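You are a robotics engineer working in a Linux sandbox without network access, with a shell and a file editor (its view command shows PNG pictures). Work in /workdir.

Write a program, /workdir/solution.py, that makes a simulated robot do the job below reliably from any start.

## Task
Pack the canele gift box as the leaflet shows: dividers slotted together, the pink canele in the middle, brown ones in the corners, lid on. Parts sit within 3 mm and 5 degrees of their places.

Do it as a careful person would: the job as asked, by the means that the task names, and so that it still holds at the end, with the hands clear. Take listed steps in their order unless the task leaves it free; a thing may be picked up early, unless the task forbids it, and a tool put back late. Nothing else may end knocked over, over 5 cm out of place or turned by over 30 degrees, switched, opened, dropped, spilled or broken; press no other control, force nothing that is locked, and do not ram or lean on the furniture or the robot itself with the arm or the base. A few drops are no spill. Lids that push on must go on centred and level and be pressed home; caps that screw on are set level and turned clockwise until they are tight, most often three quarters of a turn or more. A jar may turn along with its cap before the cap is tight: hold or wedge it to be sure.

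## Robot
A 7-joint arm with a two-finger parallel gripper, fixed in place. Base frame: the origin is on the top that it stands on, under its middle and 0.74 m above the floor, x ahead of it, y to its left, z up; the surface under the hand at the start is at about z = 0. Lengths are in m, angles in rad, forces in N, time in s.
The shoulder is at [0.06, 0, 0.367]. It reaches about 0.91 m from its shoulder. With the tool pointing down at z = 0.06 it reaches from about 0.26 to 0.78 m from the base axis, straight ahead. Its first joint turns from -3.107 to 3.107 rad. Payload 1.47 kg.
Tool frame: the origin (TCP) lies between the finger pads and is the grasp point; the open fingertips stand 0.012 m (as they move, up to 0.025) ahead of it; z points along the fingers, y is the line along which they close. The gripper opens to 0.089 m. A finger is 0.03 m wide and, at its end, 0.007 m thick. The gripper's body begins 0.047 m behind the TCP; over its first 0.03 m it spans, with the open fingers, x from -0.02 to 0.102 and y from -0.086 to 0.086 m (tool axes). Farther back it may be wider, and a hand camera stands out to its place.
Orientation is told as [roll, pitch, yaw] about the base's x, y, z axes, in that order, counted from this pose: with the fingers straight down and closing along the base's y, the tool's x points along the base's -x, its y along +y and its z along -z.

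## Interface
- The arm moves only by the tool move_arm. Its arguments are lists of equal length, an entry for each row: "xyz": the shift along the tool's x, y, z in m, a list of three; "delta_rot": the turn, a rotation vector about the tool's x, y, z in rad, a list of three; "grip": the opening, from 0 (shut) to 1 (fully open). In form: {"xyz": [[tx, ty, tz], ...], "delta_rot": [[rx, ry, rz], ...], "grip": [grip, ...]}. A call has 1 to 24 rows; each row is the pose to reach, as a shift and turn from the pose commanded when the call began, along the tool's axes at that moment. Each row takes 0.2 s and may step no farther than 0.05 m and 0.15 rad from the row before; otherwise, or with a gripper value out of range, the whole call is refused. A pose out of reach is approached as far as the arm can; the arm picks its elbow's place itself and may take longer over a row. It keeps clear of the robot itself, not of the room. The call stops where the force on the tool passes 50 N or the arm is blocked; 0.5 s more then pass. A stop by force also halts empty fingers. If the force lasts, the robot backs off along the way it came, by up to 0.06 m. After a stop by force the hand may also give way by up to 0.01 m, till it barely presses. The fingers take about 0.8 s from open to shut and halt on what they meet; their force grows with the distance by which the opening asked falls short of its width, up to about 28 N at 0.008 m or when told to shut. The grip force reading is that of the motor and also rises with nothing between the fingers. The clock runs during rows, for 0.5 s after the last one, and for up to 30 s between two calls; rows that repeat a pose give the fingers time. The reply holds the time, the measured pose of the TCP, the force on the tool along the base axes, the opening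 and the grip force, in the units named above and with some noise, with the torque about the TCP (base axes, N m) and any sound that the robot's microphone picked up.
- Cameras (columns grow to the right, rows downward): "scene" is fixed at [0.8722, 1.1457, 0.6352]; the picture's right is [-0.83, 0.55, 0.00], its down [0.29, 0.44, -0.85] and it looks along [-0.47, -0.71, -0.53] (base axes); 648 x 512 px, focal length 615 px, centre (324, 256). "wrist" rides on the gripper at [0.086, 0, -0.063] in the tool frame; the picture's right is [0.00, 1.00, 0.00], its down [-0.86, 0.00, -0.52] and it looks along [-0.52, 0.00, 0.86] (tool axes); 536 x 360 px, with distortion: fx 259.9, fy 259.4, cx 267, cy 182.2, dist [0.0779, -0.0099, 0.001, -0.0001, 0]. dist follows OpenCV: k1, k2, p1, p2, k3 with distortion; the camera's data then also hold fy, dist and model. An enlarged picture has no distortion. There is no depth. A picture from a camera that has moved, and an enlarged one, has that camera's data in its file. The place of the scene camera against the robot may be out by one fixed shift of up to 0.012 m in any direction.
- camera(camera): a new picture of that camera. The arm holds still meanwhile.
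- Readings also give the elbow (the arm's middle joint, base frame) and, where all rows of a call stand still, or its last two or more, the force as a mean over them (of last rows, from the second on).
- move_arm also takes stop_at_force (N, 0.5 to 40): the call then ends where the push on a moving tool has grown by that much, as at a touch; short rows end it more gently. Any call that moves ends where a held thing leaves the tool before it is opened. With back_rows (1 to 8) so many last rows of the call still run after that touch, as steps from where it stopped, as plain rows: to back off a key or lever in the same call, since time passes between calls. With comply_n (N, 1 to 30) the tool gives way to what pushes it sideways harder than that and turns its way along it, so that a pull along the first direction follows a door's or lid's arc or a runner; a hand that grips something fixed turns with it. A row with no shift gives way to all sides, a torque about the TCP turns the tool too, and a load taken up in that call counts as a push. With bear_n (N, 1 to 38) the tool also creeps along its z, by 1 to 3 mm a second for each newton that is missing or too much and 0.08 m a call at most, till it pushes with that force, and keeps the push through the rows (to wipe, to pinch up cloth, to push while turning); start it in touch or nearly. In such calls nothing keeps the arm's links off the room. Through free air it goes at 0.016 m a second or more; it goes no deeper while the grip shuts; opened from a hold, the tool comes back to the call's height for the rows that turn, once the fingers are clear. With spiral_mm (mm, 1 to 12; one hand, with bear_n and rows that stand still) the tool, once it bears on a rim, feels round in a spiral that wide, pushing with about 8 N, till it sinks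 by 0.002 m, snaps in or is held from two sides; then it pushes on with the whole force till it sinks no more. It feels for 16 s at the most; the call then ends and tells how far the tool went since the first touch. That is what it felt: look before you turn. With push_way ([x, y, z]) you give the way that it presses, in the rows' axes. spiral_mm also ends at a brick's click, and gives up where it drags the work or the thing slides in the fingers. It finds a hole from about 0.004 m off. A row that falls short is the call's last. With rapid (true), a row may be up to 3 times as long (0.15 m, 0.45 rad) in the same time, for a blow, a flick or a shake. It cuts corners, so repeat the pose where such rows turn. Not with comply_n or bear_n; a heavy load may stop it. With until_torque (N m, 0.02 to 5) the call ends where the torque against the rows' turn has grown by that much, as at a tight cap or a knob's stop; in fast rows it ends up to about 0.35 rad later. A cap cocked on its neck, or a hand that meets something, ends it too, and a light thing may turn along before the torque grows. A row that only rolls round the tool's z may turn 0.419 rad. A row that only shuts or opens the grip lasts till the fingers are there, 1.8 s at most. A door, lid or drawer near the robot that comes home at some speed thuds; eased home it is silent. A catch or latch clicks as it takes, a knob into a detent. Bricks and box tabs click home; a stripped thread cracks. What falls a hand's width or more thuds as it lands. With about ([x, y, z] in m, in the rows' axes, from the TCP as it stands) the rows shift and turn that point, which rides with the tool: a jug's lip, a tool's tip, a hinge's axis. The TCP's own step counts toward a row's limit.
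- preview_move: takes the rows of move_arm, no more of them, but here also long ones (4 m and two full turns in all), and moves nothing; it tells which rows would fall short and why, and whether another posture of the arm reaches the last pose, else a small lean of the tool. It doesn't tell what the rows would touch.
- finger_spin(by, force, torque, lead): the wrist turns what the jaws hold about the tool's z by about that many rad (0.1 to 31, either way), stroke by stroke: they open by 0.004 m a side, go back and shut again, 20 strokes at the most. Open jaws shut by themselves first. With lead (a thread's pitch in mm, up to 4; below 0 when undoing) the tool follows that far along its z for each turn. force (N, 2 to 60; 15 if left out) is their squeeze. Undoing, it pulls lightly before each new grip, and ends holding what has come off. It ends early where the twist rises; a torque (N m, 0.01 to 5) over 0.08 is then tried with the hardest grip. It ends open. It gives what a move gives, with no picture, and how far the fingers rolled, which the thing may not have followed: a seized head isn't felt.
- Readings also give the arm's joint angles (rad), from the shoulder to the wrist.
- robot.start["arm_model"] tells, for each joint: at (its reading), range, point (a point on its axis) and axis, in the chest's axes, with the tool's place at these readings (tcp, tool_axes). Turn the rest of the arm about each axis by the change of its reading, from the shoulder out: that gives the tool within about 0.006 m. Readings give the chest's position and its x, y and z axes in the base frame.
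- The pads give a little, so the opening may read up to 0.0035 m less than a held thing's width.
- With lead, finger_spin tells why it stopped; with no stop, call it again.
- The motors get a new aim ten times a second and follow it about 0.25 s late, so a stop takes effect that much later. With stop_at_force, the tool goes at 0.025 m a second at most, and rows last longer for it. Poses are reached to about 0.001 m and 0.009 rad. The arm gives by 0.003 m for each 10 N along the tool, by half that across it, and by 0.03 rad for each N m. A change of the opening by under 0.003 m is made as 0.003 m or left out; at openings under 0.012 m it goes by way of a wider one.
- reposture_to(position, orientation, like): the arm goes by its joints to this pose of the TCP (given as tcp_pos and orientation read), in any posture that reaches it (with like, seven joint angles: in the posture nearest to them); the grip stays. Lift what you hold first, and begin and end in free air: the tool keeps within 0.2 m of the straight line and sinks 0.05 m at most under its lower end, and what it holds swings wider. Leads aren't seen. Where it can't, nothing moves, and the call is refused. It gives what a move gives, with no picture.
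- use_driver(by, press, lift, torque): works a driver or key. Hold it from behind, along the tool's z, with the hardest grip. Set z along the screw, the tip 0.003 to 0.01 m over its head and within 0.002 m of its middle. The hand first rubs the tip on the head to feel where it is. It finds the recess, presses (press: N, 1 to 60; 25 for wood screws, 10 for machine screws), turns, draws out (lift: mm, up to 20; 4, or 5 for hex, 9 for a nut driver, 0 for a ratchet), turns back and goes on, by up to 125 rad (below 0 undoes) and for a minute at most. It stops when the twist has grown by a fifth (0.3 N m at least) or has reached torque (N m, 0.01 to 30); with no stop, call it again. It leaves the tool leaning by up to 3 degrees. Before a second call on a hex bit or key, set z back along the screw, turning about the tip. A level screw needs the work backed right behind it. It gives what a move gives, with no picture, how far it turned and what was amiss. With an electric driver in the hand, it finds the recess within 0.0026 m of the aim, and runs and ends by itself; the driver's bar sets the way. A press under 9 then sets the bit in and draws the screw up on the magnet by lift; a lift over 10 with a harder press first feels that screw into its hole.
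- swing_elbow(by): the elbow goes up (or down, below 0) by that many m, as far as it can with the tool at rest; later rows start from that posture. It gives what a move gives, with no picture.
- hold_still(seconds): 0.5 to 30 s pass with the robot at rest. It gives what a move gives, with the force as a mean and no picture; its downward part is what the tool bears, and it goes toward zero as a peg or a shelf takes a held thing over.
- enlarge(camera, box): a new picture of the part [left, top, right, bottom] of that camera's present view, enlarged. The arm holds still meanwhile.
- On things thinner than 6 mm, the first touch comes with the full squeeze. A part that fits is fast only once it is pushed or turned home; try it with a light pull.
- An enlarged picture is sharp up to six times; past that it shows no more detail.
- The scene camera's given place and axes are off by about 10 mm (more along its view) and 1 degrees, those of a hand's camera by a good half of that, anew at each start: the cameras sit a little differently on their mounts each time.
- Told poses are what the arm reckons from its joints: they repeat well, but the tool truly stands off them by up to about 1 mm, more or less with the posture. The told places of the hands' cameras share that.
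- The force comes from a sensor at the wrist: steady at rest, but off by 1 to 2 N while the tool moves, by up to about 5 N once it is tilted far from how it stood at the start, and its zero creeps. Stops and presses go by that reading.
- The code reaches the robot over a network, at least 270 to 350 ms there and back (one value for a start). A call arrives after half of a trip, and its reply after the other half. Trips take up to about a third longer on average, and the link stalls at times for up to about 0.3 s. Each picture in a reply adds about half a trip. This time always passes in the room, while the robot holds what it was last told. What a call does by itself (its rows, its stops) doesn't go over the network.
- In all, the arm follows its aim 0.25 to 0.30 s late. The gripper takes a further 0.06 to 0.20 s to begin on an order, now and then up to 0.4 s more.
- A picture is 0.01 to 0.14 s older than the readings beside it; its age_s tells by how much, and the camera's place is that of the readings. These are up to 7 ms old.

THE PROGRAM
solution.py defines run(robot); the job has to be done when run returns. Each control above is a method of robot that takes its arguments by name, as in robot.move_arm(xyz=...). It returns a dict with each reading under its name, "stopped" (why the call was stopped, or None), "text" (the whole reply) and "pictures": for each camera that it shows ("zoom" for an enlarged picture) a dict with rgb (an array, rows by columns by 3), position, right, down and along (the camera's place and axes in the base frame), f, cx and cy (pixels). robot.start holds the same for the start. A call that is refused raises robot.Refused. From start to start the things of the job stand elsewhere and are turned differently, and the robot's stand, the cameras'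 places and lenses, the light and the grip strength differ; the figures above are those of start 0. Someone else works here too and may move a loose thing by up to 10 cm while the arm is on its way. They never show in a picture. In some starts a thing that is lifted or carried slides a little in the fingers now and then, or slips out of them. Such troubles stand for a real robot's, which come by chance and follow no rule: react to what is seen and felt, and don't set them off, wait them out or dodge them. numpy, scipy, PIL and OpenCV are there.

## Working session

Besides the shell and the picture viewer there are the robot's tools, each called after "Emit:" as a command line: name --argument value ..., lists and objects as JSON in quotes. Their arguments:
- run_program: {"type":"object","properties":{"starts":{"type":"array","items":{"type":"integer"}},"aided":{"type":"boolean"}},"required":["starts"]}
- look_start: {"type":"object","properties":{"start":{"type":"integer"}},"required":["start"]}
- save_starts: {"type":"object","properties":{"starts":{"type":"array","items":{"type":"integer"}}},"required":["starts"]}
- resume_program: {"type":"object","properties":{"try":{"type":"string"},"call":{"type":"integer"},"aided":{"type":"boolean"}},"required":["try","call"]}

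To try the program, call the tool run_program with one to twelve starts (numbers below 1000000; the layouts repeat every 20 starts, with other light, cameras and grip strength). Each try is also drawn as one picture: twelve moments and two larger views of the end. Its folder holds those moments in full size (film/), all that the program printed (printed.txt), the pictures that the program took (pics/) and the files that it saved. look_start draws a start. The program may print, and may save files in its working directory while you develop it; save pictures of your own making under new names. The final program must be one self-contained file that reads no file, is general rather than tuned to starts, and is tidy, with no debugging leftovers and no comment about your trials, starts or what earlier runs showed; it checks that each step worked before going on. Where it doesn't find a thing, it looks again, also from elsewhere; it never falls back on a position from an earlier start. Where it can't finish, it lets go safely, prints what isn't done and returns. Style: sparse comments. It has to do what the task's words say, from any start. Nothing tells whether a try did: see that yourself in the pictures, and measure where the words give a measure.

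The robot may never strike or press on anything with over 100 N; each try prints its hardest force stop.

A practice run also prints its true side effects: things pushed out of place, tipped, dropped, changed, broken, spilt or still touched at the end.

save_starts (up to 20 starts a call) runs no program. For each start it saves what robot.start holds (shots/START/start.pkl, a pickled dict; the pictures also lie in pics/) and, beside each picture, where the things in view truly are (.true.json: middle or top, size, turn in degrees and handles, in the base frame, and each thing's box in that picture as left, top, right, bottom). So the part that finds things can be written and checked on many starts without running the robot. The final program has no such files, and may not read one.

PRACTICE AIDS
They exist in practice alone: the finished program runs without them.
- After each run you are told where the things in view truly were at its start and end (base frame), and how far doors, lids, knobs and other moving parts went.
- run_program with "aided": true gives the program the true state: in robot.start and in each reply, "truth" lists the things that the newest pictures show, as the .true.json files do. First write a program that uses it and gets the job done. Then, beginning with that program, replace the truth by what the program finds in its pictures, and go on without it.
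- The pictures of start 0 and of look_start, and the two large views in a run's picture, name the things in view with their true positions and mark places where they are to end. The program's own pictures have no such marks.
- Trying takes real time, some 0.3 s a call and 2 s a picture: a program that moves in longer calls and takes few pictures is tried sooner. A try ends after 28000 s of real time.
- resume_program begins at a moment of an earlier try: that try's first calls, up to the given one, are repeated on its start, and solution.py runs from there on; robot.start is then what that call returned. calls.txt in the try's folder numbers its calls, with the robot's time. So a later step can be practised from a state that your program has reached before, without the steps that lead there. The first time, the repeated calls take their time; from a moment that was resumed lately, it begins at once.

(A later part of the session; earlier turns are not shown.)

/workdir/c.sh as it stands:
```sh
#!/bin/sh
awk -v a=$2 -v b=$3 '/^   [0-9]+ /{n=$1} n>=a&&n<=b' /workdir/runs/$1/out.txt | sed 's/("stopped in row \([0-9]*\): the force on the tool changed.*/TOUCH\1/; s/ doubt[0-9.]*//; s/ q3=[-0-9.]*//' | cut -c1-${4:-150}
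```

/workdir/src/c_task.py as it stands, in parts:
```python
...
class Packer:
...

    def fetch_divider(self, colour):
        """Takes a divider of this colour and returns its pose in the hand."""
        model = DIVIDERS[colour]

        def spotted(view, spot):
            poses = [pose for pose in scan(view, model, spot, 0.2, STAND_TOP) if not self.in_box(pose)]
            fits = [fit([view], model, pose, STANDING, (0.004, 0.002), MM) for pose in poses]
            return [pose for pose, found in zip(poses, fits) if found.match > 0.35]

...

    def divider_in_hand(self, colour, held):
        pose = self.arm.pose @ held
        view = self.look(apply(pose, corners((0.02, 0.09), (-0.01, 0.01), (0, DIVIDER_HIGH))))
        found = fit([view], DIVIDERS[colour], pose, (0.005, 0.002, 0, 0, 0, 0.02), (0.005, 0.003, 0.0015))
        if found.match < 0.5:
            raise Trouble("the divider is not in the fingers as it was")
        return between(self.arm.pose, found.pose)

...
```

```bash
cd /workdir && for s in 20 28 33 46 39; do echo S$s; ./c.sh 018_start$s 17 100 | grep -E "STEP|TROUBLE|track_box|in_hand div|fetch_div|/0.0 g.*TOUCH" | sed 's/ *fit#//; s/ttilt/tt/; s/ w[0-9.]*\/0.0 g[0-9.]* touch5//; s/ move t[0-9]*//; s/divider_in_hand/HAND/; s/fetch_divider/FETCH/; s/track_box box/BOX/' | awk '/STEP pack_can/{exit} /STEP/{if(j) printf "%s", buf; buf=""; j=0; t=0} {buf=buf $0 "\n"} /TOUCH/{t++; if(t>1) j=1} END{if(j) printf "%s", buf}' | head -24; done
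```

```text
S20
STEP pack_divider white
37 FETCH div-white [492.8 472.6 10.0 y1.6 t0.0] d[-2.   0.1  0. ] m1.00 n52 err [-0.2  0.6 -0. ] tyaw -178.0 tt 0
43 BOX [474.9 329.6 0.0 y7.6 t0.0] d[-0.3  0.3  0. ] m0.98 n47 err [-0.1  0.6  0. ] tyaw 98.0 tt 0
44 HAND div-white [500.5 352.7 66.2 y97.5 t0.1] d[-0.5 -0.4  0. ] m1.00 n19 err [-0.5  0.7  0.2] tyaw -83.0 tt 0
   47 [501.3 337.5  62.9] F[-0.3, 0.0, 0.0] TOUCH11
   49 [502.  338.8  43.1] F[-0.1, 0.2, 0.3] TOUCH13
53 BOX [476.1 330.0 0.0 y7.8 t0.0] d[1.2 0.2 0. ] m1.00 n52 err [0.1 0.  0. ] tyaw 98.0 tt 0
STEP pack_divider red
57 FETCH div-red [491.9 574.7 10.0 y1.4 t0.0] d[-1.4  0.2  0. ] m0.85 n44 err [1.9 0.7 0. ] tyaw -178.0 tt 0
63 BOX [476.2 330.1 0.0 y7.9 t0.0] d[0.2 0.  0. ] m0.98 n47 err [ 0.2  0.1 -0. ] tyaw 98.0 tt 0
64 HAND div-red [497.7 304.8 65.4 y7.7 t0.3] d[-1.7 -0.1  0. ] m1.00 n19 err [-0.2  0.9 -0.6] tyaw -172.0 tt 0
   67 [486.4 303.8  67.1] F[0.2, -0.1, 0.3] TOUCH8
   69 [487.5 302.9  43.2] F[-0.2, -0.1, 0.6] TOUCH15
73 BOX [477.6 328.8 0.0 y8.2 t0.0] d[ 1.1 -1.5  0. ] m1.00 n52 err [-0.4 -0.2  0. ] tyaw 98.0 tt 0
S28
19 FETCH div-white [463.2 507.1 10.0 y-0.7 t0.0] d[-1.  -0.5  0. ] m1.00 n52 err [ 0.2 -0.9  0. ] tyaw 179.0 tt 0
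25 BOX [462.5 316.0 0.0 y1.2 t0.0] d[-0.2  0.4  0. ] m1.00 n47 err [-0.5 -0.  -0. ] tyaw 91.0 tt 0
26 HAND div-white [436.8 335.3 66.3 y92.1 t0.3] d[-0.1 -1.9  0. ] m0.89 n17 err [ 1.8 -0.7 -0.7] tyaw -89.0 tt 0
   29 [432.7 320.4  65.4] F[0.3, 0.4, 1.2] TOUCH10
   31 [433.5 321.1  65.8] F[-0.2, 0.2, 0.4] TOUCH3
   33 [432.5 319.5  65.4] F[0.2, 0.0, 0.6] TOUCH4
   35 [434.  320.4  64.7] F[0.1, 0.1, -0.1] TOUCH4
   37 [432.1 319.5  64.8] F[-0.1, -0.1, 0.0] TOUCH4
   39 [433.7 322.4  65.9] F[-0.1, 0.2, -0.1] TOUCH3
   41 [433.1 317.7  66.6] F[0.4, -0.2, 0.4] TOUCH4
44 BOX [461.6 317.5 0.0 y1.4 t0.0] d[-0.9  1.5  0. ] m1.00 n47 err [-0.4 -0.5 -0. ] tyaw 92.0 tt 0
45 HAND div-white [435.3 334.8 66.1 y91.4 t0.1] d[-0.4 -0.4  0. ] m0.79 n15 err [ 2.3 -0.2 -0.9] tyaw -90.0 tt 1
   48 [432.  322.1  63.7] F[0.1, 0.2, 0.1] TOUCH11
   50 [432.3 323.9  62.6] F[0.3, -0.3, 0.3] TOUCH4
   52 [431.6 320.2  62.3] F[0.5, -0.2, 0.8] TOUCH4
   54 [433.  322.1  62.3] F[0.2, -0.1, 0.7] TOUCH4
   56 [430.  322.   60.9] F[0.1, 0.2, 0.1] TOUCH5
   58 [431.3 323.7  61.6] F[-0.1, 0.3, 1.4] TOUCH3
   60 [431.8 319.4  61.5] F[0.0, -0.2, 0.6] TOUCH3
63 BOX [461.0 315.9 0.0 y1.5 t0.0] d[-0.7 -1.6  0. ] m0.98 n45 err [-0.  -0.1 -0. ] tyaw 92.0 tt 0
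64 HAND div-white [434.7 337.1 65.3 y91.3 t0.2] d[ 1.1 -0.5  0. ] m0.80 n16 err [ 2.7 -0.9 -1.7] tyaw -90.0 tt 3
   67 [430.2 319.8  59.9] F[0.1, 0.2, 0.2] TOUCH12
   69 [430.4 320.4  60.2] F[0.0, -0.1, 0.3] TOUCH4
   71 [430.9 318.4  59.6] F[0.1, 0.6, 1.2] TOUCH4
S33
19 FETCH div-white [392.7 516.1 10.0 y-12.8 t0.0] d[-4.6  0.1  0. ] m1.00 n52 err [0.7 0.1 0. ] tyaw 167.0 tt 0
26 BOX [395.1 328.1 0.0 y5.3 t0.0] d[-0.5  0.6  0. ] m1.00 n47 err [0.1 1.1 0. ] tyaw 95.0 tt 0
27 HAND div-white [368.8 344.8 66.1 y96.9 t0.2] d[-0.3 -2.   0. ] m0.68 n13 err [1.8 0.8 0.1] tyaw -85.0 tt 0
   30 [365.8 330.5  62.5] F[-0.2, 0.4, 0.2] TOUCH11
   32 [364.6 331.4  60.3] F[-0.4, -0.1, 1.1] TOUCH5
   34 [364.9 328.8  59.3] F[-0.4, -0.4, 0.3] TOUCH5
   36 [366.3 330.   57.5] F[-0.3, 0.0, 0.5] TOUCH4
   38 [364.1 329.9  55.9] F[-0.3, 0.0, 1.7] TOUCH5
   40 [364.6 332.1  55.9] F[-0.3, 0.1, 0.5] TOUCH4
   42 [365.5 327.1  54. ] F[-0.3, 0.3, 0.7] TOUCH5
45 BOX [394.5 324.7 0.0 y5.1 t0.0] d[-1.  -3.4  0. ] m1.00 n46 err [-0.5  0.7  0. ] tyaw 95.0 tt 0
46 HAND div-white [365.8 344.1 66.2 y94.4 t0.2] d[-1.6  1.   0. ] m0.68 n13 err [ 1.8  0.1 -1.8] tyaw -87.0 tt 8
   49 [365.2 328.5  53.8] F[-0.3, 0.1, 0.7] TOUCH15
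   51 [365.4 330.   53.9] F[-0.3, -0.2, 0.8] TOUCH4
   53 [365.5 327.4  52.8] F[-0.1, 0.3, 0.8] TOUCH4
   55 [366.5 328.2  52.9] F[-0.1, 0.1, 1.2] TOUCH4
   57 [364.9 328.1  52.7] F[-0.4, -0.3, 0.9] TOUCH4
   59 [365.3 330.6  52.7] F[0.0, -0.1, 0.5] TOUCH3
   61 [365.5 325.8  54.2] F[-0.1, 0.1, 1.7] TOUCH4
64 BOX [393.2 325.3 0.0 y4.8 t0.0] d[-1.2  0.8  0. ] m1.00 n47 err [0.2 0.3 0. ] tyaw 94.0 tt 0
65 HAND div-white [365.2 342.8 66.0 y95.3 t0.4] d[ 0.   0.1 -0. ] m0.63 n12 err [ 1.1 -0.3 -2. ] tyaw -86.0 tt 9
   68 [364.2 329.   52.9] F[0.1, 0.2, 0.4] TOUCH14
   70 [364.1 330.6  52.9] F[-0.3, -0.3, 0.5] TOUCH4
   72 [364.6 328.2  53.1] F[0.0, 0.1, 0.7] TOUCH3
S46
19 FETCH div-white [557.8 -400.2 10.0 y-89.9 t0.0] d[-1.6 -0.4  0. ] m0.98 n48 err [-0.2 -0.2  0. ] tyaw 90.0 tt 0
25 BOX [367.9 -414.8 0.0 y-90.6 t0.0] d[-0.5  0.2  0. ] m0.98 n43 err [-0.1  0.2  0. ] tyaw -1.0 tt 0
26 HAND div-white [387.9 -389.4 65.7 y-0.2 t0.1] d[-0.  -1.4  0. ] m0.71 n10 err [-0.2 -1.4 -0.3] tyaw 179.0 tt 0
   29 [ 372.9 -385.9   65.4] F[0.0, 0.3, 1.0] TOUCH10
   31 [ 374.5 -386.6   66.8] F[0.1, 0.1, 0.0] TOUCH3
   33 [ 372.  -385.5   65.1] F[-0.2, 0.1, 0.0] TOUCH5
   35 [ 372.5 -387.4   64.8] F[0.1, -0.1, 0.0] TOUCH4
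   37 [ 373.1 -385.6   65.3] F[-0.2, -0.2, 0.3] TOUCH4
   39 [ 375.1 -386.2   43. ] F[0.4, -0.5, 0.6] TOUCH14
43 BOX [370.1 -413.4 0.0 y-90.7 t0.0] d[-1.4  2.2  0. ] m1.00 n52 err [ 0.1 -0.4  0. ] tyaw -1.0 tt 0
S39
STEP pack_divider white
38 FETCH div-white [276.5 534.7 10.0 y3.2 t0.0] d[-1.1  0.4  0. ] m0.94 n49 err [ 0.5 -0.3  0. ] tyaw -177.0 tt 0
44 BOX [325.3 381.6 0.0 y9.1 t0.0] d[-0.3 -0.2  0. ] m1.00 n46 err [ 0.3  0.6 -0. ] tyaw 99.0 tt 0
45 HAND div-white [350.1 406.1 66.0 y99.4 t0.2] d[-0.2 -0.3  0. ] m1.00 n21 err [ 0.2  0.  -0. ] tyaw -81.0 tt 0
   48 [351.8 390.5  63.9] F[0.0, -0.2, -0.2] TOUCH10
   50 [351.6 391.3  42.7] F[-0.4, 0.1, 0.8] TOUCH14
55 BOX [325.4 382.7 0.0 y9.2 t0.0] d[0.2 1.1 0. ] m1.00 n52 err [ 0.4 -0.3 -0. ] tyaw 99.0 tt 0
```

```bash
cd /workdir && ls && wc -l src/* && cat build.sh && cat src/a_vision.py
```

```text
build.sh
c.sh
core.py
dev
m1.png
m2.png
m3.png
mont.py
pics
runs
shots
solution.py
src
src_v1
start0
  394 src/a_vision.py
  164 src/b_arm.py
  495 src/c_task.py
   69 src/z_hooks.py
 1122 total
#!/bin/sh
cd /workdir
cat src/a_vision.py src/b_arm.py src/c_task.py > core.py
if [ "$1" = final ]; then cp core.py solution.py; else cat core.py src/z_hooks.py > solution.py; fi
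python -c "import ast;ast.parse(open('solution.py').read())" && python -m pyflakes core.py 2>/dev/null; wc -l solution.py
"""Packs the canele gift box: dividers, caneles, lid.

Things are found in the wrist camera's pictures, first by a coarse search for their colours and
then by fitting their edges. Poses are 4x4 matrices with the origin under the thing's middle.
"""
from collections import namedtuple
from copy import copy

import cv2
import numpy as np
from scipy.ndimage import gaussian_filter1d, map_coordinates
from scipy.spatial.transform import Rotation

MM = 0.001
QUARTER = np.pi / 2

BOX_BASE, BOX_OUTER, BOX_INNER = 0.093, 0.086, 0.081  # half widths
BOX_FLOOR, BOX_RIM = 0.006, 0.032
CELL = 0.055
DIVIDER_HALF, DIVIDER_THICK, DIVIDER_HIGH = 0.0802, 0.003, 0.026
CANELE_HIGH = 0.037
CANELE_PROFILE = ((0.0187, 0.002), (0.01655, 0.032), (0.014, 0.036))  # radius, height
LID_HALF, LID_TOP, RIBBON_HALF = 0.092, 0.046, 0.0053
STAND_TOP = 0.010  # of the caneles' board and the dividers' rack
LEAFLET_HALF, LEAFLET_HIGH, LEAFLET_LEAN = 0.21, 0.265, np.radians(25)
MOUNT_PLAY = (0.004, 0.004, 0.008, 0.01, 0.01, 0.01)

# How far a guessed pose may be out, along and about its own axes
STANDING = (0.005, 0.005, 0, 0, 0, 0.05)
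ROUGH = (0.01, 0.01, 0.01, 0.01, 0.01, 0.05)


# ---------------------------------------------------------------- geometry

def frame(xyz=(0, 0, 0), turn=(0, 0, 0)):
    pose = np.eye(4)
    pose[:3, :3] = Rotation.from_rotvec(turn).as_matrix()
    pose[:3, 3] = xyz
    return pose


def upright(x, y, z=0.0, yaw=0.0):
    return frame((x, y, z), (0, 0, yaw))


def apply(pose, points):
    return np.asarray(points) @ pose[:3, :3].T + pose[:3, 3]


def between(first, second):
    return np.linalg.inv(first) @ second


def turn_of(pose):
    return Rotation.from_matrix(pose[:3, :3]).as_rotvec()


def yaw_of(pose):
    return np.arctan2(pose[1, 0], pose[0, 0])


def tilt_of(pose):
    return np.arccos(np.clip(pose[2, 2], -1, 1))


def apart(first, second):
    return np.linalg.norm(first[:2, 3] - second[:2, 3])


def wrap(angle, period=2 * np.pi):
    return (angle + period / 2) % period - period / 2


def heading(angle):
    return np.array([np.cos(angle), np.sin(angle), 0.0])


def ramp(value, low, high):
    return np.clip((value - low) / (high - low), 0, 1)


def corners(xs, ys, zs):
    return np.array([(x, y, z) for x in xs for y in ys for z in zs], float)


def ring(radius, z, count):
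    return np.array([radius * heading(a) + (0, 0, z) for a in np.arange(count) * 2 * np.pi / count])


def four_ways(points):
    return np.vstack([apply(upright(0, 0, 0, k * QUARTER), points) for k in range(4)])


# ---------------------------------------------------------------- pictures

class Lens:
    """What is learnt about the wrist camera: its true mount and the colour of pale wood in it."""

    def __init__(self):
        self.mount = np.eye(4)
        self.tint = np.array([-0.18, -0.34])


class View:
    """An undistorted picture, as maps of how much each pixel looks like each material."""

    def __init__(self, picture, lens):
        self.lens = lens
        self.told = np.eye(4)
        axes = np.array([picture["right"], picture["down"], picture["along"]]).T
        self.told[:3, :3] = Rotation.from_matrix(axes).as_matrix()
        self.told[:3, 3] = picture["position"]
        self.focal = picture["f"]
        self.centre = np.array([picture["cx"], picture["cy"]])
        logs = np.log(cv2.GaussianBlur(picture["rgb"].astype(np.float32), (0, 0), 0.6) + 5)
        self.chroma = np.diff(logs, axis=2)
        self.light = logs[..., 1]
        self.hidden = np.zeros(self.light.shape, np.uint8)
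        self.classify()

    def classify(self):
        a, b = np.moveaxis(self.chroma - self.lens.tint.astype(np.float32), 2, 0)
        wood = (abs(a + 0.07) < 0.15) & (abs(b - a) < 0.1)
        light = self.light - np.median(self.light[wood] if wood.mean() > 0.02 else self.light)
        rosy = b - a
        red = ramp(-a, 0.45, 0.7) * ramp(rosy, 0.35, 0.6)
        self.maps = {
            "light": light / 0.3,
            "ridge": np.clip((light - cv2.GaussianBlur(light, (0, 0), self.focal / 60)) / 0.15, -1, 1),
            "wood": np.clip(a / 0.15, -1.6, 0.6),
            "pale": ramp(a, -0.12, -0.03) * ramp(-abs(rosy), -0.25, -0.12) * ramp(-b, -0.2, -0.1),
            "white": ramp(b + 0.25 * light, 0.06, 0.3) * ramp(-abs(rosy - 0.1), -0.35, -0.2),
            "red": ramp(-a, 0.25, 0.7) * ramp(rosy, 0.25, 0.65) * ramp(-light, 0.1, 0.4),
            "green": ramp(-rosy, 0.08, 0.5),
            "pink": ramp(rosy, 0.1, 0.5) * ramp(light, -0.75, -0.4) * (1 - red),
            "dark": np.clip(-light, -0.5, 1.1) + np.clip(rosy, -0.2, 0.25) - 2 * red,
            "brown": ramp(rosy, 0.03, 0.22) * ramp(-light, 0.15, 0.6) * ramp(-a, -0.06, 0.02) * (1 - red),
        }

    @property
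    def camera(self):
        return self.told @ self.lens.mount

    def project(self, points, pose=np.eye(4)):
        local = apply(between(self.camera, pose), points)
        depth = np.maximum(local[..., 2], 0.01)
        return self.centre + self.focal * local[..., :2] / depth[..., None], depth

    def without(self, points, pose):
        """The same view with all that lies behind the hull of these points hidden."""
        view = copy(self)
        outline = cv2.convexHull(self.project(points, pose)[0].round().astype(np.int32))
        view.hidden = cv2.fillConvexPoly(self.hidden.copy(), outline, 1)
        return view

    def sample(self, image, pixels):
        """Values at these pixels, NaN where they are hidden or out of the picture."""
        where = np.moveaxis(pixels[..., ::-1], -1, 0)
        values = map_coordinates(image, where, order=1, cval=np.nan)
        values[map_coordinates(self.hidden, where, order=0) > 0] = np.nan
        return values

    def share(self, colour, points, pose):
        values = self.sample(self.maps[colour], self.project(points, pose)[0])
        return np.nan if np.isnan(values).all() else np.nanmean(values)


# ---------------------------------------------------------------- models
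# An edge is (start, end, a point on its brighter side, map). A probe is (map, points, weight).

Model = namedtuple("Model", "edges probes piece yaws grid least")


def silhouette(points, eye, colour):
    rays = points - eye
    middle = points.mean(0)
    axes = np.linalg.svd([middle - eye])[2]
    flat = rays @ axes[1:].T / (rays @ axes[0])[:, None]
    hull = points[cv2.convexHull(flat.astype(np.float32), returnPoints=False).ravel()]
    return [(start, end, middle, colour) for start, end in zip(hull, np.roll(hull, -1, 0))]


def box_edges(eye):
    edges = []
    for k in range(4):
        side = upright(0, 0, 0, k * QUARTER)
        out = eye @ side[:3, 0]

        def slope(corner):
            return (corner[0] - out) / (eye[2] - corner[1])

        def line(corner, half, inside, colour):
            x, z = corner
            edges.append((*apply(side, [(x, -half, z), (x, half, z), (x + inside, 0, z)]), colour))

        outer = [(BOX_OUTER - MM, BOX_RIM), (BOX_OUTER, BOX_RIM - MM),
                 (BOX_BASE, BOX_FLOOR - MM / 2), (BOX_BASE, MM / 2)]
        line(max(outer, key=slope), 0.078, -0.01, "wood")
        if out > BOX_INNER:
            inner = [(BOX_INNER + MM, BOX_RIM), (BOX_INNER, BOX_RIM - MM)]
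            line(min(inner, key=slope), 0.066, 0.01, "light")
    return edges


def box_model():
    def square(half, z):
        return four_ways(corners([half], np.linspace(-0.07, 0.07, 6), [z]))

    rim = square(0.0835, BOX_RIM)
    probes = [("pale", rim, 0.4), ("pale", square(0.104, 0.016), -0.4),
              ("ridge", rim, 0.5), ("ridge", square(0.076, BOX_RIM), -0.3)]
    return Model(box_edges, probes, 0.012, np.radians(np.arange(0, 90, 3)), 2 * MM, 0.35)


def divider_model(colour):
    points = np.vstack([corners((-x, x), (-y, y), (z, DIVIDER_HIGH - z)) for x, y, z in (
        (DIVIDER_HALF, 0.001, 0.0015), (DIVIDER_HALF - 0.0015, 0.001, 0), (DIVIDER_HALF - 0.001, 0.0015, 0.001))])
    along = np.linspace(-0.07, 0.07, 12)
    top = [DIVIDER_HIGH - MM]
    probes = [(colour, corners(along, [0], top), 0.5),
              (colour, corners(along[::2], [0], [0.012]), 0.2),
              (colour, corners((-0.078, -0.075, 0.075, 0.078), [0], top), 0.3),
              (colour, corners(along[1::2], (-0.006, 0.006), top), -0.6),
              (colour, corners((-0.088, -0.084, 0.084, 0.088), [0], top), -0.4)]
    return Model(lambda eye: silhouette(points, eye, colour), probes, 0.008,
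                 np.radians(np.arange(0, 180, 1.5)), 1.5 * MM, 0.45)


def canele_model(colour):
    points = np.vstack([ring(radius, z, 24) for radius, z in CANELE_PROFILE])
    probes = [(colour, ring(0.012, z, 8), 0.33) for z in (0.008, 0.018, 0.030)]
    probes.append((colour, ring(0.034, 0.018, 12), -0.7))
    outline = "dark" if colour == "brown" else colour
    return Model(lambda eye: silhouette(points, eye, outline), probes, 0.005, [0.0], 2 * MM, 0.6)


def lid_edges(eye):
    edges = silhouette(corners((-LID_HALF, LID_HALF), (-LID_HALF, LID_HALF), (0, LID_TOP - MM / 2)), eye, "wood")
    w, z = RIBBON_HALF, LID_TOP
    for k in range(4):
        a, b, c, d, inside = apply(upright(0, 0, 0, k * QUARTER), [
            (0.03, -w, z), (LID_HALF, -w, z), (LID_HALF, w, z), (0.03, w, z), (0.06, 0, z)])
        edges += [(a, b, inside, "red"), (b, c, inside, "red"), (c, d, inside, "red")]
    return edges


def lid_model():
    along = (0.03, 0.05, 0.07, 0.085)
    probes = [("red", four_ways(corners(along, [0], [LID_TOP])), 0.7),
              ("pale", four_ways(corners(along[::2], (-0.015, 0.015), [LID_TOP])), 0.3),
              ("red", four_ways(corners(along[::2], (-0.012, 0.012), [LID_TOP])), -0.7)]
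    return Model(lid_edges, probes, 0.012, np.radians(np.arange(0, 90, 3)), 3 * MM, 0.45)


BOX, LID = box_model(), lid_model()
DIVIDERS = {colour: divider_model(colour) for colour in ("white", "red")}
CANELES = {colour: canele_model(colour) for colour in ("pink", "green", "brown")}


# ---------------------------------------------------------------- search and fit

def scan(view, model, centre, span, z=0.0, most=6):
    """Upright poses within span of centre whose colours match the model, the best first."""
    pad = int(max(np.hypot(*points[:, :2].T).max() for _, points, _ in model.probes) / model.grid) + 2
    half = int(span / model.grid)
    size = 2 * half + 1
    steps = np.arange(-half - pad, half + pad + 1) * model.grid
    x, y = np.meshgrid(centre[0] + steps, centre[1] + steps, indexing="ij")
    layers = []
    for colour, points, weight in model.probes:
        pixels = view.project(np.dstack([x, y, np.full(x.shape, z + points[0, 2])]))[0]
        layer = view.sample(view.maps[colour], pixels)
        layers.append(np.nan_to_num(layer) * np.float32(weight / len(points)))
    best, best_yaw = np.full((size, size), -9.0), np.zeros((size, size))
    for yaw in model.yaws:
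        score = np.zeros((size, size), np.float32)
        for layer, (_, points, _) in zip(layers, model.probes):
            for i, j, _ in pad + np.rint(apply(upright(0, 0, 0, yaw), points) / model.grid).astype(int):
                score += layer[i:i + size, j:j + size]
        best_yaw[score > best] = yaw
        best = np.maximum(best, score)
    x, y = x[pad:-pad, pad:-pad], y[pad:-pad, pad:-pad]
    found = []
    while len(found) < most and best.max() > model.least:
        at = np.unravel_index(best.argmax(), best.shape)
        found.append(upright(x[at], y[at], z, best_yaw[at]))
        best[np.hypot(x - x[at], y - y[at]) < 0.028] = -9
    return found


def trace(view, model, pose, reach):
    """For the visible pieces of the model's edges: the point, and the pixel and normal of the edge near it."""
    pieces, colours = [], []
    for start, end, inside, colour in model.edges(between(pose, view.camera)[:3, 3]):
        count = max(1, round(np.linalg.norm(end - start) / model.piece))
        step = (end - start) / count
        pieces += [(start + (i + 0.15) * step, start + (i + 0.85) * step, inside) for i in range(count)]
        colours += [colour] * count
    pieces, colours = np.array(pieces), np.array(colours)
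    pixels, depth = view.project(pieces, pose)
    middle, along = pixels[:, :2].mean(1), pixels[:, 1] - pixels[:, 0]
    length = np.linalg.norm(along, axis=1) + 1e-9
    normal = along[:, ::-1] * (1, -1) / length[:, None]
    normal *= np.sign(((middle - pixels[:, 2]) * normal).sum(1))[:, None]
    scale = view.focal / depth[:, :2].mean(1)
    blur = max(reach / 8, 0.8 / np.median(scale))
    offsets = np.linspace(-1, 1, 61) * (reach + blur)
    grid = (middle[:, None, None] + along[:, None, None] * np.linspace(-0.5, 0.5, 7)[:, None]
            + (normal * scale[:, None])[:, None, None] * offsets[:, None, None])
    profile = np.zeros(grid.shape[:2])
    for colour in set(colours):
        profile[colours == colour] = view.sample(view.maps[colour], grid[colours == colour]).mean(2)
    visible = ~np.isnan(profile[:, 22:39]).any(1) & (length > 0.4 * MM * scale)
    width = blur / (offsets[1] - offsets[0])
    drop = np.nan_to_num(-2.5 * width * gaussian_filter1d(profile, width, axis=1, order=1, mode="nearest", truncate=2.5))
    peaks = (drop[:, 1:-1] > drop[:, :-2]) & (drop[:, 1:-1] >= drop[:, 2:]) & (drop[:, 1:-1] > 0.12)
    at = 1 + (peaks * drop[:, 1:-1] / (1 + (offsets[1:-1] / reach) ** 2)).argmax(1)
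    left, top, right = (drop[np.arange(len(at)), at + k] for k in (-1, 0, 1))
    shift = offsets[at] + (offsets[1] - offsets[0]) * (right - left) / np.maximum(2 * (2 * top - left - right), 1e-9)
    keep = visible & peaks.any(1)
    edge = middle + normal * (shift * scale)[:, None]
    return pieces[keep, :2].mean(1), edge[keep], (normal / scale[:, None])[keep], visible.sum()


Fit = namedtuple("Fit", "pose match count doubt")


def fit(views, model, guess, freedom, reaches=(6 * MM, 3 * MM, 1.5 * MM), tolerance=0.6 * MM, with_mount=False):
    """Fits the model's edges. freedom: how far the guess may be out along and about its own axes."""
    lens = views[0].lens
    mount = lens.mount
    spread = np.r_[freedom, MOUNT_PLAY if with_mount else [0] * 6]
    free = np.flatnonzero(spread)

    def settle(x):
        full = np.zeros(12)
        full[free] = x * spread[free]
        lens.mount = mount @ frame(full[6:9], full[9:]) if with_mount else mount
        return guess @ frame(full[:3], full[3:6])

    def errors(x):
        pose = settle(x)
        return np.concatenate([((view.project(points, pose)[0] - edge) * normal).sum(1)
                               for view, (points, edge, normal, _) in zip(views, traces)])

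    x = np.zeros(len(free))
    for reach in reaches:
        traces = [trace(view, model, settle(x), reach) for view in views]
        for noise in np.linspace(reach / 2, max(reach / 5, tolerance / 2), 5):
            error = errors(x)
            slopes = np.array([errors(x + step) - error for step in np.eye(len(x)) * 1e-3]) / 1e-3
            weighted = slopes / (noise ** 2 + error ** 2 * (1 + (error / (3 * noise)) ** 2))
            certainty = weighted @ slopes.T + np.eye(len(x))
            x = x - np.linalg.solve(certainty, weighted @ error + x)
    good = int((abs(errors(x)) < tolerance).sum())
    doubt = np.zeros(12)
    doubt[free] = np.sqrt(np.diag(np.linalg.inv(certainty))) * spread[free]
    return Fit(settle(x), good / max(1, sum(t[3] for t in traces)), good, doubt[:6])


def recognise(view, model, centre, span, freedom, levels=(0.0,), tolerance=MM, most=3):
    """Fits of all that looks like the model near centre, the best first."""
    fits = [fit([view], model, guess, freedom, tolerance=tolerance)
            for z in levels for guess in scan(view, model, centre, span, z, most)]
    return sorted(fits, key=lambda found: -found.count * found.match)


def calibrate(views, poses):
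    """Finds the camera's mount from views of the box and the box's pose as each of them gave it."""
    lens = views[0].lens
    rows = np.vstack([np.c_[np.eye(3)[:, :2], -view.camera[:3, :3]] for view in views])
    x, y, *shift = np.linalg.lstsq(rows, np.concatenate([pose[:3, 3] for pose in poses]), rcond=None)[0]
    lens.mount = lens.mount @ frame(shift)
    box = fit(views, BOX, upright(x, y, 0, yaw_of(poses[-1])), STANDING, (0.006, 0.004, 0.002, 0.0015), with_mount=True).pose
    return box, min(fit([view], BOX, box, (1e-5,) * 6, (0.0015,)).match for view in views)


def find_leaflet(view, box):
    """Pose of the leaflet's front foot with x pointing away from it, or None."""
    steps = np.arange(-0.4, 0.4, 0.004)
    x, y = np.meshgrid(box[0, 3] + steps, box[1, 3] + steps, indexing="ij")
    white = view.sample(view.maps["white"], view.project(np.dstack([x, y, 0 * x]))[0]) > 0.4
    paper = cv2.morphologyEx(cv2.medianBlur(white.astype(np.uint8), 5), cv2.MORPH_OPEN, np.ones((5, 5)))
    count, labels, stats, _ = cv2.connectedComponentsWithStats(paper)
    if count < 2:
        return None
    sheet = labels == 1 + stats[1:, cv2.CC_STAT_AREA].argmax()
    outline = cv2.approxPolyDP(cv2.convexHull(np.c_[x[sheet], y[sheet]].astype(np.float32)), 0.01, True)[:, 0]
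    ends = np.stack([outline, np.roll(outline, -1, 0)], 1)
    first, second = ends[np.linalg.norm(ends.mean(1) - box[:2, 3], axis=1).argmin()].astype(float)
    if np.linalg.norm(second - first) < LEAFLET_HALF:
        return None
    foot = upright(*(first + second) / 2, 0, np.arctan2(*(second - first)[::-1]) + QUARTER)
    return foot if between(foot, box)[0, 3] > 0 else foot @ upright(0, 0, 0, np.pi)
```

```bash
cd /workdir && cat src/b_arm.py && cat src/z_hooks.py
```

```text
# ---------------------------------------------------------------- arm

SHOULDER = np.array([0.06, 0.0, 0.367])
FULL_OPENING = 0.0888
FINGERS_DOWN = np.diag([1.0, -1.0, -1.0, 1.0])
TOLD_ZERO = np.diag([-1.0, 1.0, -1.0])  # the tool's axes at an orientation reading of zero
CAMERA_AT = np.array([0.086, 0.0, -0.063])


class Trouble(Exception):
    """A step did not work; it may be tried again."""


def hand_at(point, facing, tilt=0.0):
    """Fingers down, the camera on the side `facing`; with tilt they point that way too."""
    return upright(*point, facing) @ FINGERS_DOWN @ frame(turn=(0, tilt, 0))


def vantage(spot, distance, facing, tilt):
    """A hand pose that has the spot in the part of the picture that the fingers leave free."""
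    sight = np.array([-np.sin(0.35), 0, np.cos(0.35)])
    return hand_at(spot, facing, tilt) @ frame(-CAMERA_AT - distance * sight)


def raised(pose, height):
    return frame((0, 0, height)) @ pose


def bearing(point):
    return np.arctan2(point[1] - SHOULDER[1], point[0] - SHOULDER[0])


def wrist_turn(hand):
    return wrap(yaw_of(hand) - bearing(hand[:3, 3]))


def fingertip(opening):
    return np.interp(opening, (0.018, 0.036, 0.053, 0.071, 0.089), (0.024, 0.023, 0.021, 0.017, 0.011))


def finger_points(opening, side):
    tip, inner = fingertip(opening), opening / 2 - MM
    return np.vstack([corners((-0.017, 0.017), (side * inner, side * (inner + 0.013)), [tip + 2 * MM]),
                      corners((-0.02, 0.02), (side * inner, side * (inner + 0.022)), [tip - 0.04]),
                      corners((-0.02, 0.02), (side * inner, side * (inner + 0.045)), [-0.04])])


def arm_points(hand, opening):
    """Points on the fingers, the hand and the forearm, and how thick the arm is around each."""
    y = opening / 2 + np.array([0.0, 0.004, 0.009])
    thin = np.vstack([corners(np.linspace(-0.015, 0.015, 5), np.r_[y, -y], fingertip(opening) - np.array([0, 0.02])),
                      corners(np.linspace(-0.02, 0.11, 8), np.linspace(-0.086, 0.086, 9), [-0.047]),
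                      corners([-0.07], (-0.03, 0, 0.03), (-0.09, -0.13))])
    neck = apply(hand, corners([0], [0], (-0.14, -0.19, -0.247)))
    back = SHOULDER - neck[-1]
    back -= hand[:3, 2] * (back @ hand[:3, 2])
    wrist = neck[-1] + 0.076 * back / np.linalg.norm(back)
    sag = np.sqrt(max(0.325 ** 2 - np.sum((wrist - SHOULDER) ** 2) / 4, 0))
    elbow = (wrist + SHOULDER) / 2 + (0, 0, 0.8 * sag)
    thick = np.vstack([neck, np.linspace(wrist, elbow, 7)])
    return np.vstack([apply(hand, thin), thick]), np.r_[np.zeros(len(thin)), np.full(len(thick), 0.052)]


class Arm:
    def __init__(self, robot):
        self.robot = robot
        self.read(robot.start)
        self.aim = self.pose.copy()
        self.opening = min(self.width, FULL_OPENING)

    def read(self, reply):
        self.pose = frame(reply["tcp_pos"])
        self.pose[:3, :3] = Rotation.from_euler("xyz", reply["orientation"]).as_matrix() @ TOLD_ZERO
        self.width, self.squeeze = reply["grip_width"], reply["grip_force"]
        self.joints = reply["joint angles"]
        return reply

    @property
    def height(self):
        return self.pose[2, 3]

    def rows(self, poses):
        steps = [between(self.aim, pose) for pose in poses]
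        return dict(xyz=[step[:3, 3].tolist() for step in steps], delta_rot=[turn_of(step).tolist() for step in steps],
                    grip=[self.opening / FULL_OPENING] * len(steps))

    def path(self, goal, step, eased):
        """Poses along the straight line, turning the way that the last joint allows."""
        start = self.aim
        spin = wrist_turn(goal) - wrist_turn(start) + wrap(bearing(goal[:3, 3]) - bearing(start[:3, 3]))
        if abs(wrap(spin)) < 0.3:
            spin = wrap(spin)
        rest = turn_of(between(upright(0, 0, 0, spin) @ start, goal))
        shift = goal[:3, 3] - start[:3, 3]
        count = max(np.linalg.norm(shift) / step, (abs(spin) + np.linalg.norm(rest)) / 0.14, 0.5)
        count = int(np.ceil(count * (QUARTER if eased else 1)))
        poses = []
        for t in np.arange(1, count + 1) / count:
            t = (1 - np.cos(np.pi * t)) / 2 if eased else t
            pose = upright(0, 0, 0, t * spin) @ start @ frame(turn=t * rest)
            pose[:3, 3] = start[:3, 3] + t * shift
            poses.append(pose)
        return poses

    def move(self, goal, step=0.045, opening=None, touch=None, eased=False):
        """Goes to the pose. With touch (N) it tells whether it met something; any other stop is trouble."""
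        if opening is not None:
            self.opening = opening
        poses = self.path(goal, step, eased)
        for first in range(0, len(poses), 20):
            part = poses[first:first + 20]
            options = {"stop_at_force": touch} if touch else {}
            stopped = self.read(self.robot.move_arm(**self.rows(part), **options))["stopped"]
            if stopped:
                passed = [self.aim] + part
                self.aim = min(passed, key=lambda pose: np.linalg.norm(between(pose, self.pose)[:3] - np.eye(4)[:3]))
                self.aim[2, 3] = self.height
            else:
                self.aim = part[-1]
            # The arm stops up to half a millimetre beside its aim, so readings only trim the reckoning.
            error = between(self.aim, self.pose)
            astray = np.linalg.norm(error[:3, 3]) > 0.004 or np.linalg.norm(turn_of(error)) > 0.03
            gain = 1.0 if astray else 0.25
            self.aim = self.aim @ frame(gain * error[:3, 3], gain * turn_of(error))
            if stopped and touch:
                return True
            if stopped:
                raise Trouble(f"the move was stopped: {stopped}")
        if np.linalg.norm(self.pose[:3, 3] - goal[:3, 3]) > 0.01:
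            raise Trouble("the hand fell short of its goal")
        return False

    def rise(self, height, step=0.03):
        if self.aim[2, 3] < height - MM:
            self.move(raised(self.aim, height - self.aim[2, 3]), step)

    def grip(self, opening):
        self.opening = opening
        self.read(self.robot.move_arm(**self.rows([self.aim])))

    @property
    def holding(self):
        return self.squeeze > 1.5 and self.width > MM

    def reaches(self, goal):
        return "would fall short" not in self.robot.preview_move(**self.rows([goal]))

    def settle_posture(self, goal):
        """Goes there with the elbow up, from where all of the table is in reach."""
        angles = Rotation.from_matrix(goal[:3, :3] @ TOLD_ZERO).as_euler("xyz")
        like = [bearing(goal[:3, 3]), 0.0, 0.0, 2.0, 0.0, 1.0, -wrist_turn(goal)]
        try:
            self.read(self.robot.reposture_to(position=goal[:3, 3].tolist(), orientation=angles.tolist(), like=like))
            self.aim = self.pose.copy()
        except self.robot.Refused:
            self.move(goal)
            self.read(self.robot.swing_elbow(by=0.3))

    def unwind(self):
        """Near the base the first and third joints wind up against each other."""
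        if abs(self.joints[2]) > 0.5:
            self.settle_posture(self.aim)


# ======================= practice hooks (not in the final program)
import pickle as _pickle, sys as _sys, traceback as _tb, functools as _ft
_S = dict(n=0, truth={}, pics=[], clock=0, lens=None)
def _log(*a):
    with open("out.txt", "a") as f: print(*a, file=f)
def _p(T): return "[%.1f %.1f %.1f y%.1f t%.1f]" % (*(T[:3, 3] * 1000), np.degrees(yaw_of(T)), np.degrees(tilt_of(T)))
def _name(model):
    return {id(BOX): "box", id(LID): "lid", **{id(m): "div-" + c for c, m in DIVIDERS.items()}, **{id(m): "can-" + c for c, m in CANELES.items()}}.get(id(model), "?")
_TN = {"box": "paulownia box", "lid": "wooden box lid", "div-white": "box divider", "div-red": "box divider", "can-pink": "berry canele", "can-green": "matcha canele", "can-brown": "plain canele"}
_fit = fit
_FITS = []
def fit(views, model, guess, freedom, *a, **k):
    f = _fit(views, model, guess, freedom, *a, **k)
    fr = _sys._getframe(1); who = fr.f_code.co_name
    if who in ("recognise", "spotted", "calibrate") or who.startswith("<"): return f
    t = [t for t in getattr(views[-1], "truth", []) if t["name"] == _TN.get(_name(model))]
    s = ""
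    if t:
        mid = apply(f.pose, (0, 0, {"box": .016, "lid": .0355, "div": .013, "can": .0185}[_name(model)[:3]]))
        t = min(t, key=lambda t: np.linalg.norm(t["centre"] - mid))
        s = " err %s tyaw %s ttilt %s" % (((mid - t["centre"]) * 1000).round(1), t["yaw"], t["tilt"])
    d = between(guess, f.pose)
    _log("     fit#%s %s %s %s d%s m%.2f n%d doubt%.2f%s" % (getattr(views[-1], "n", "?"), who, _name(model), _p(f.pose), (d[:3, 3] * 1000).round(1), f.match, f.count, f.doubt[:2].max() * 1000, s))
    _FITS.append(dict(n=[getattr(v, "n", None) for v in views], who=who, model=_name(model), guess=guess, pose=f.pose, match=f.match))
    return f
class _Proxy:
    def __init__(s, r): s._r = r; s.start = r.start; s.Refused = r.Refused
    def __getattr__(s, name):
        def call(**k):
            try: r = getattr(s._r, name)(**k)
            except s._r.Refused as e:
                _log("   REFUSED", name, e); raise
            _S["n"] += 1
            if "truth" in r: _S["truth"] = r["truth"]
            if "tcp_pos" in r:
                extra = [l for l in r["text"].split("\n") if l.split(":")[0] not in ("clock", "tcp_pos", "orientation", "force", "torque", "grip_width", "grip_force", "joint angles", "elbow", "chest position", "chest axes", "mean force", "joints allow a turn about the tool's z of")]
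                _log("   %d %s t%.0f %s F%s w%.1f/%.1f g%.1f q3=%.2f %s %s" % (_S["n"], name[:4], r["clock"], (np.array(r["tcp_pos"]) * 1000).round(1), r["force"], r["grip_width"] * 1000, k["grip"][-1] * 88.8 if "grip" in k else -1, r["grip_force"], r["joint angles"][2], ("touch%s" % k["stop_at_force"]) if "stop_at_force" in k else "", (r["stopped"], extra) if r["stopped"] or extra else ""))
            return r
        return call
_look = Packer.look
def _look2(self, *a, **k):
    v = _look(self, *a, **k); v.n = _S["n"]; v.truth = _S["truth"]
    _S["pics"].append(dict(n=v.n, hand=self.arm.pose.copy(), width=self.arm.width, truth=v.truth, box=self.box, who=[f.name for f in _tb.extract_stack()[-5:-1]]))
    return v
Packer.look = _look2
def _wrap(name):
    f = getattr(Packer, name)
    @_ft.wraps(f)
    def g(self, *a, **k):
        _log("STEP", name, *[x for x in a if isinstance(x, str)])
        try: r = f(self, *a, **k)
        except Trouble as e:
            _log("TROUBLE", name, e, "call", _S["n"]); print("T", _S["n"], name, e); raise
        if name == "get_bearings":
            _log("  mount", (self.lens.mount[:3, 3] * 1000).round(1), (turn_of(self.lens.mount) * 1000).round(1), "box", _p(self.box), "leaflet", self.leaflet is not None and _p(self.leaflet), self.last_seen)
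        _S["lens"] = (self.lens.mount, self.lens.tint); _S["leaflet"] = self.leaflet
        return r
    setattr(Packer, name, g)
for _n in ("get_bearings", "pack_divider", "pack_canele", "pack_lid"): _wrap(_n)
_run = run
def run(robot):
    np.set_printoptions(suppress=True, linewidth=200, precision=3)
    try:
        _run(_Proxy(robot))
    except Exception:
        _log(_tb.format_exc()); print(_tb.format_exc()[-600:])
    _pickle.dump(dict(pics=_S["pics"], lens=_S["lens"], leaflet=_S.get("leaflet"), fits=_FITS), open("log.pkl", "wb"))
```

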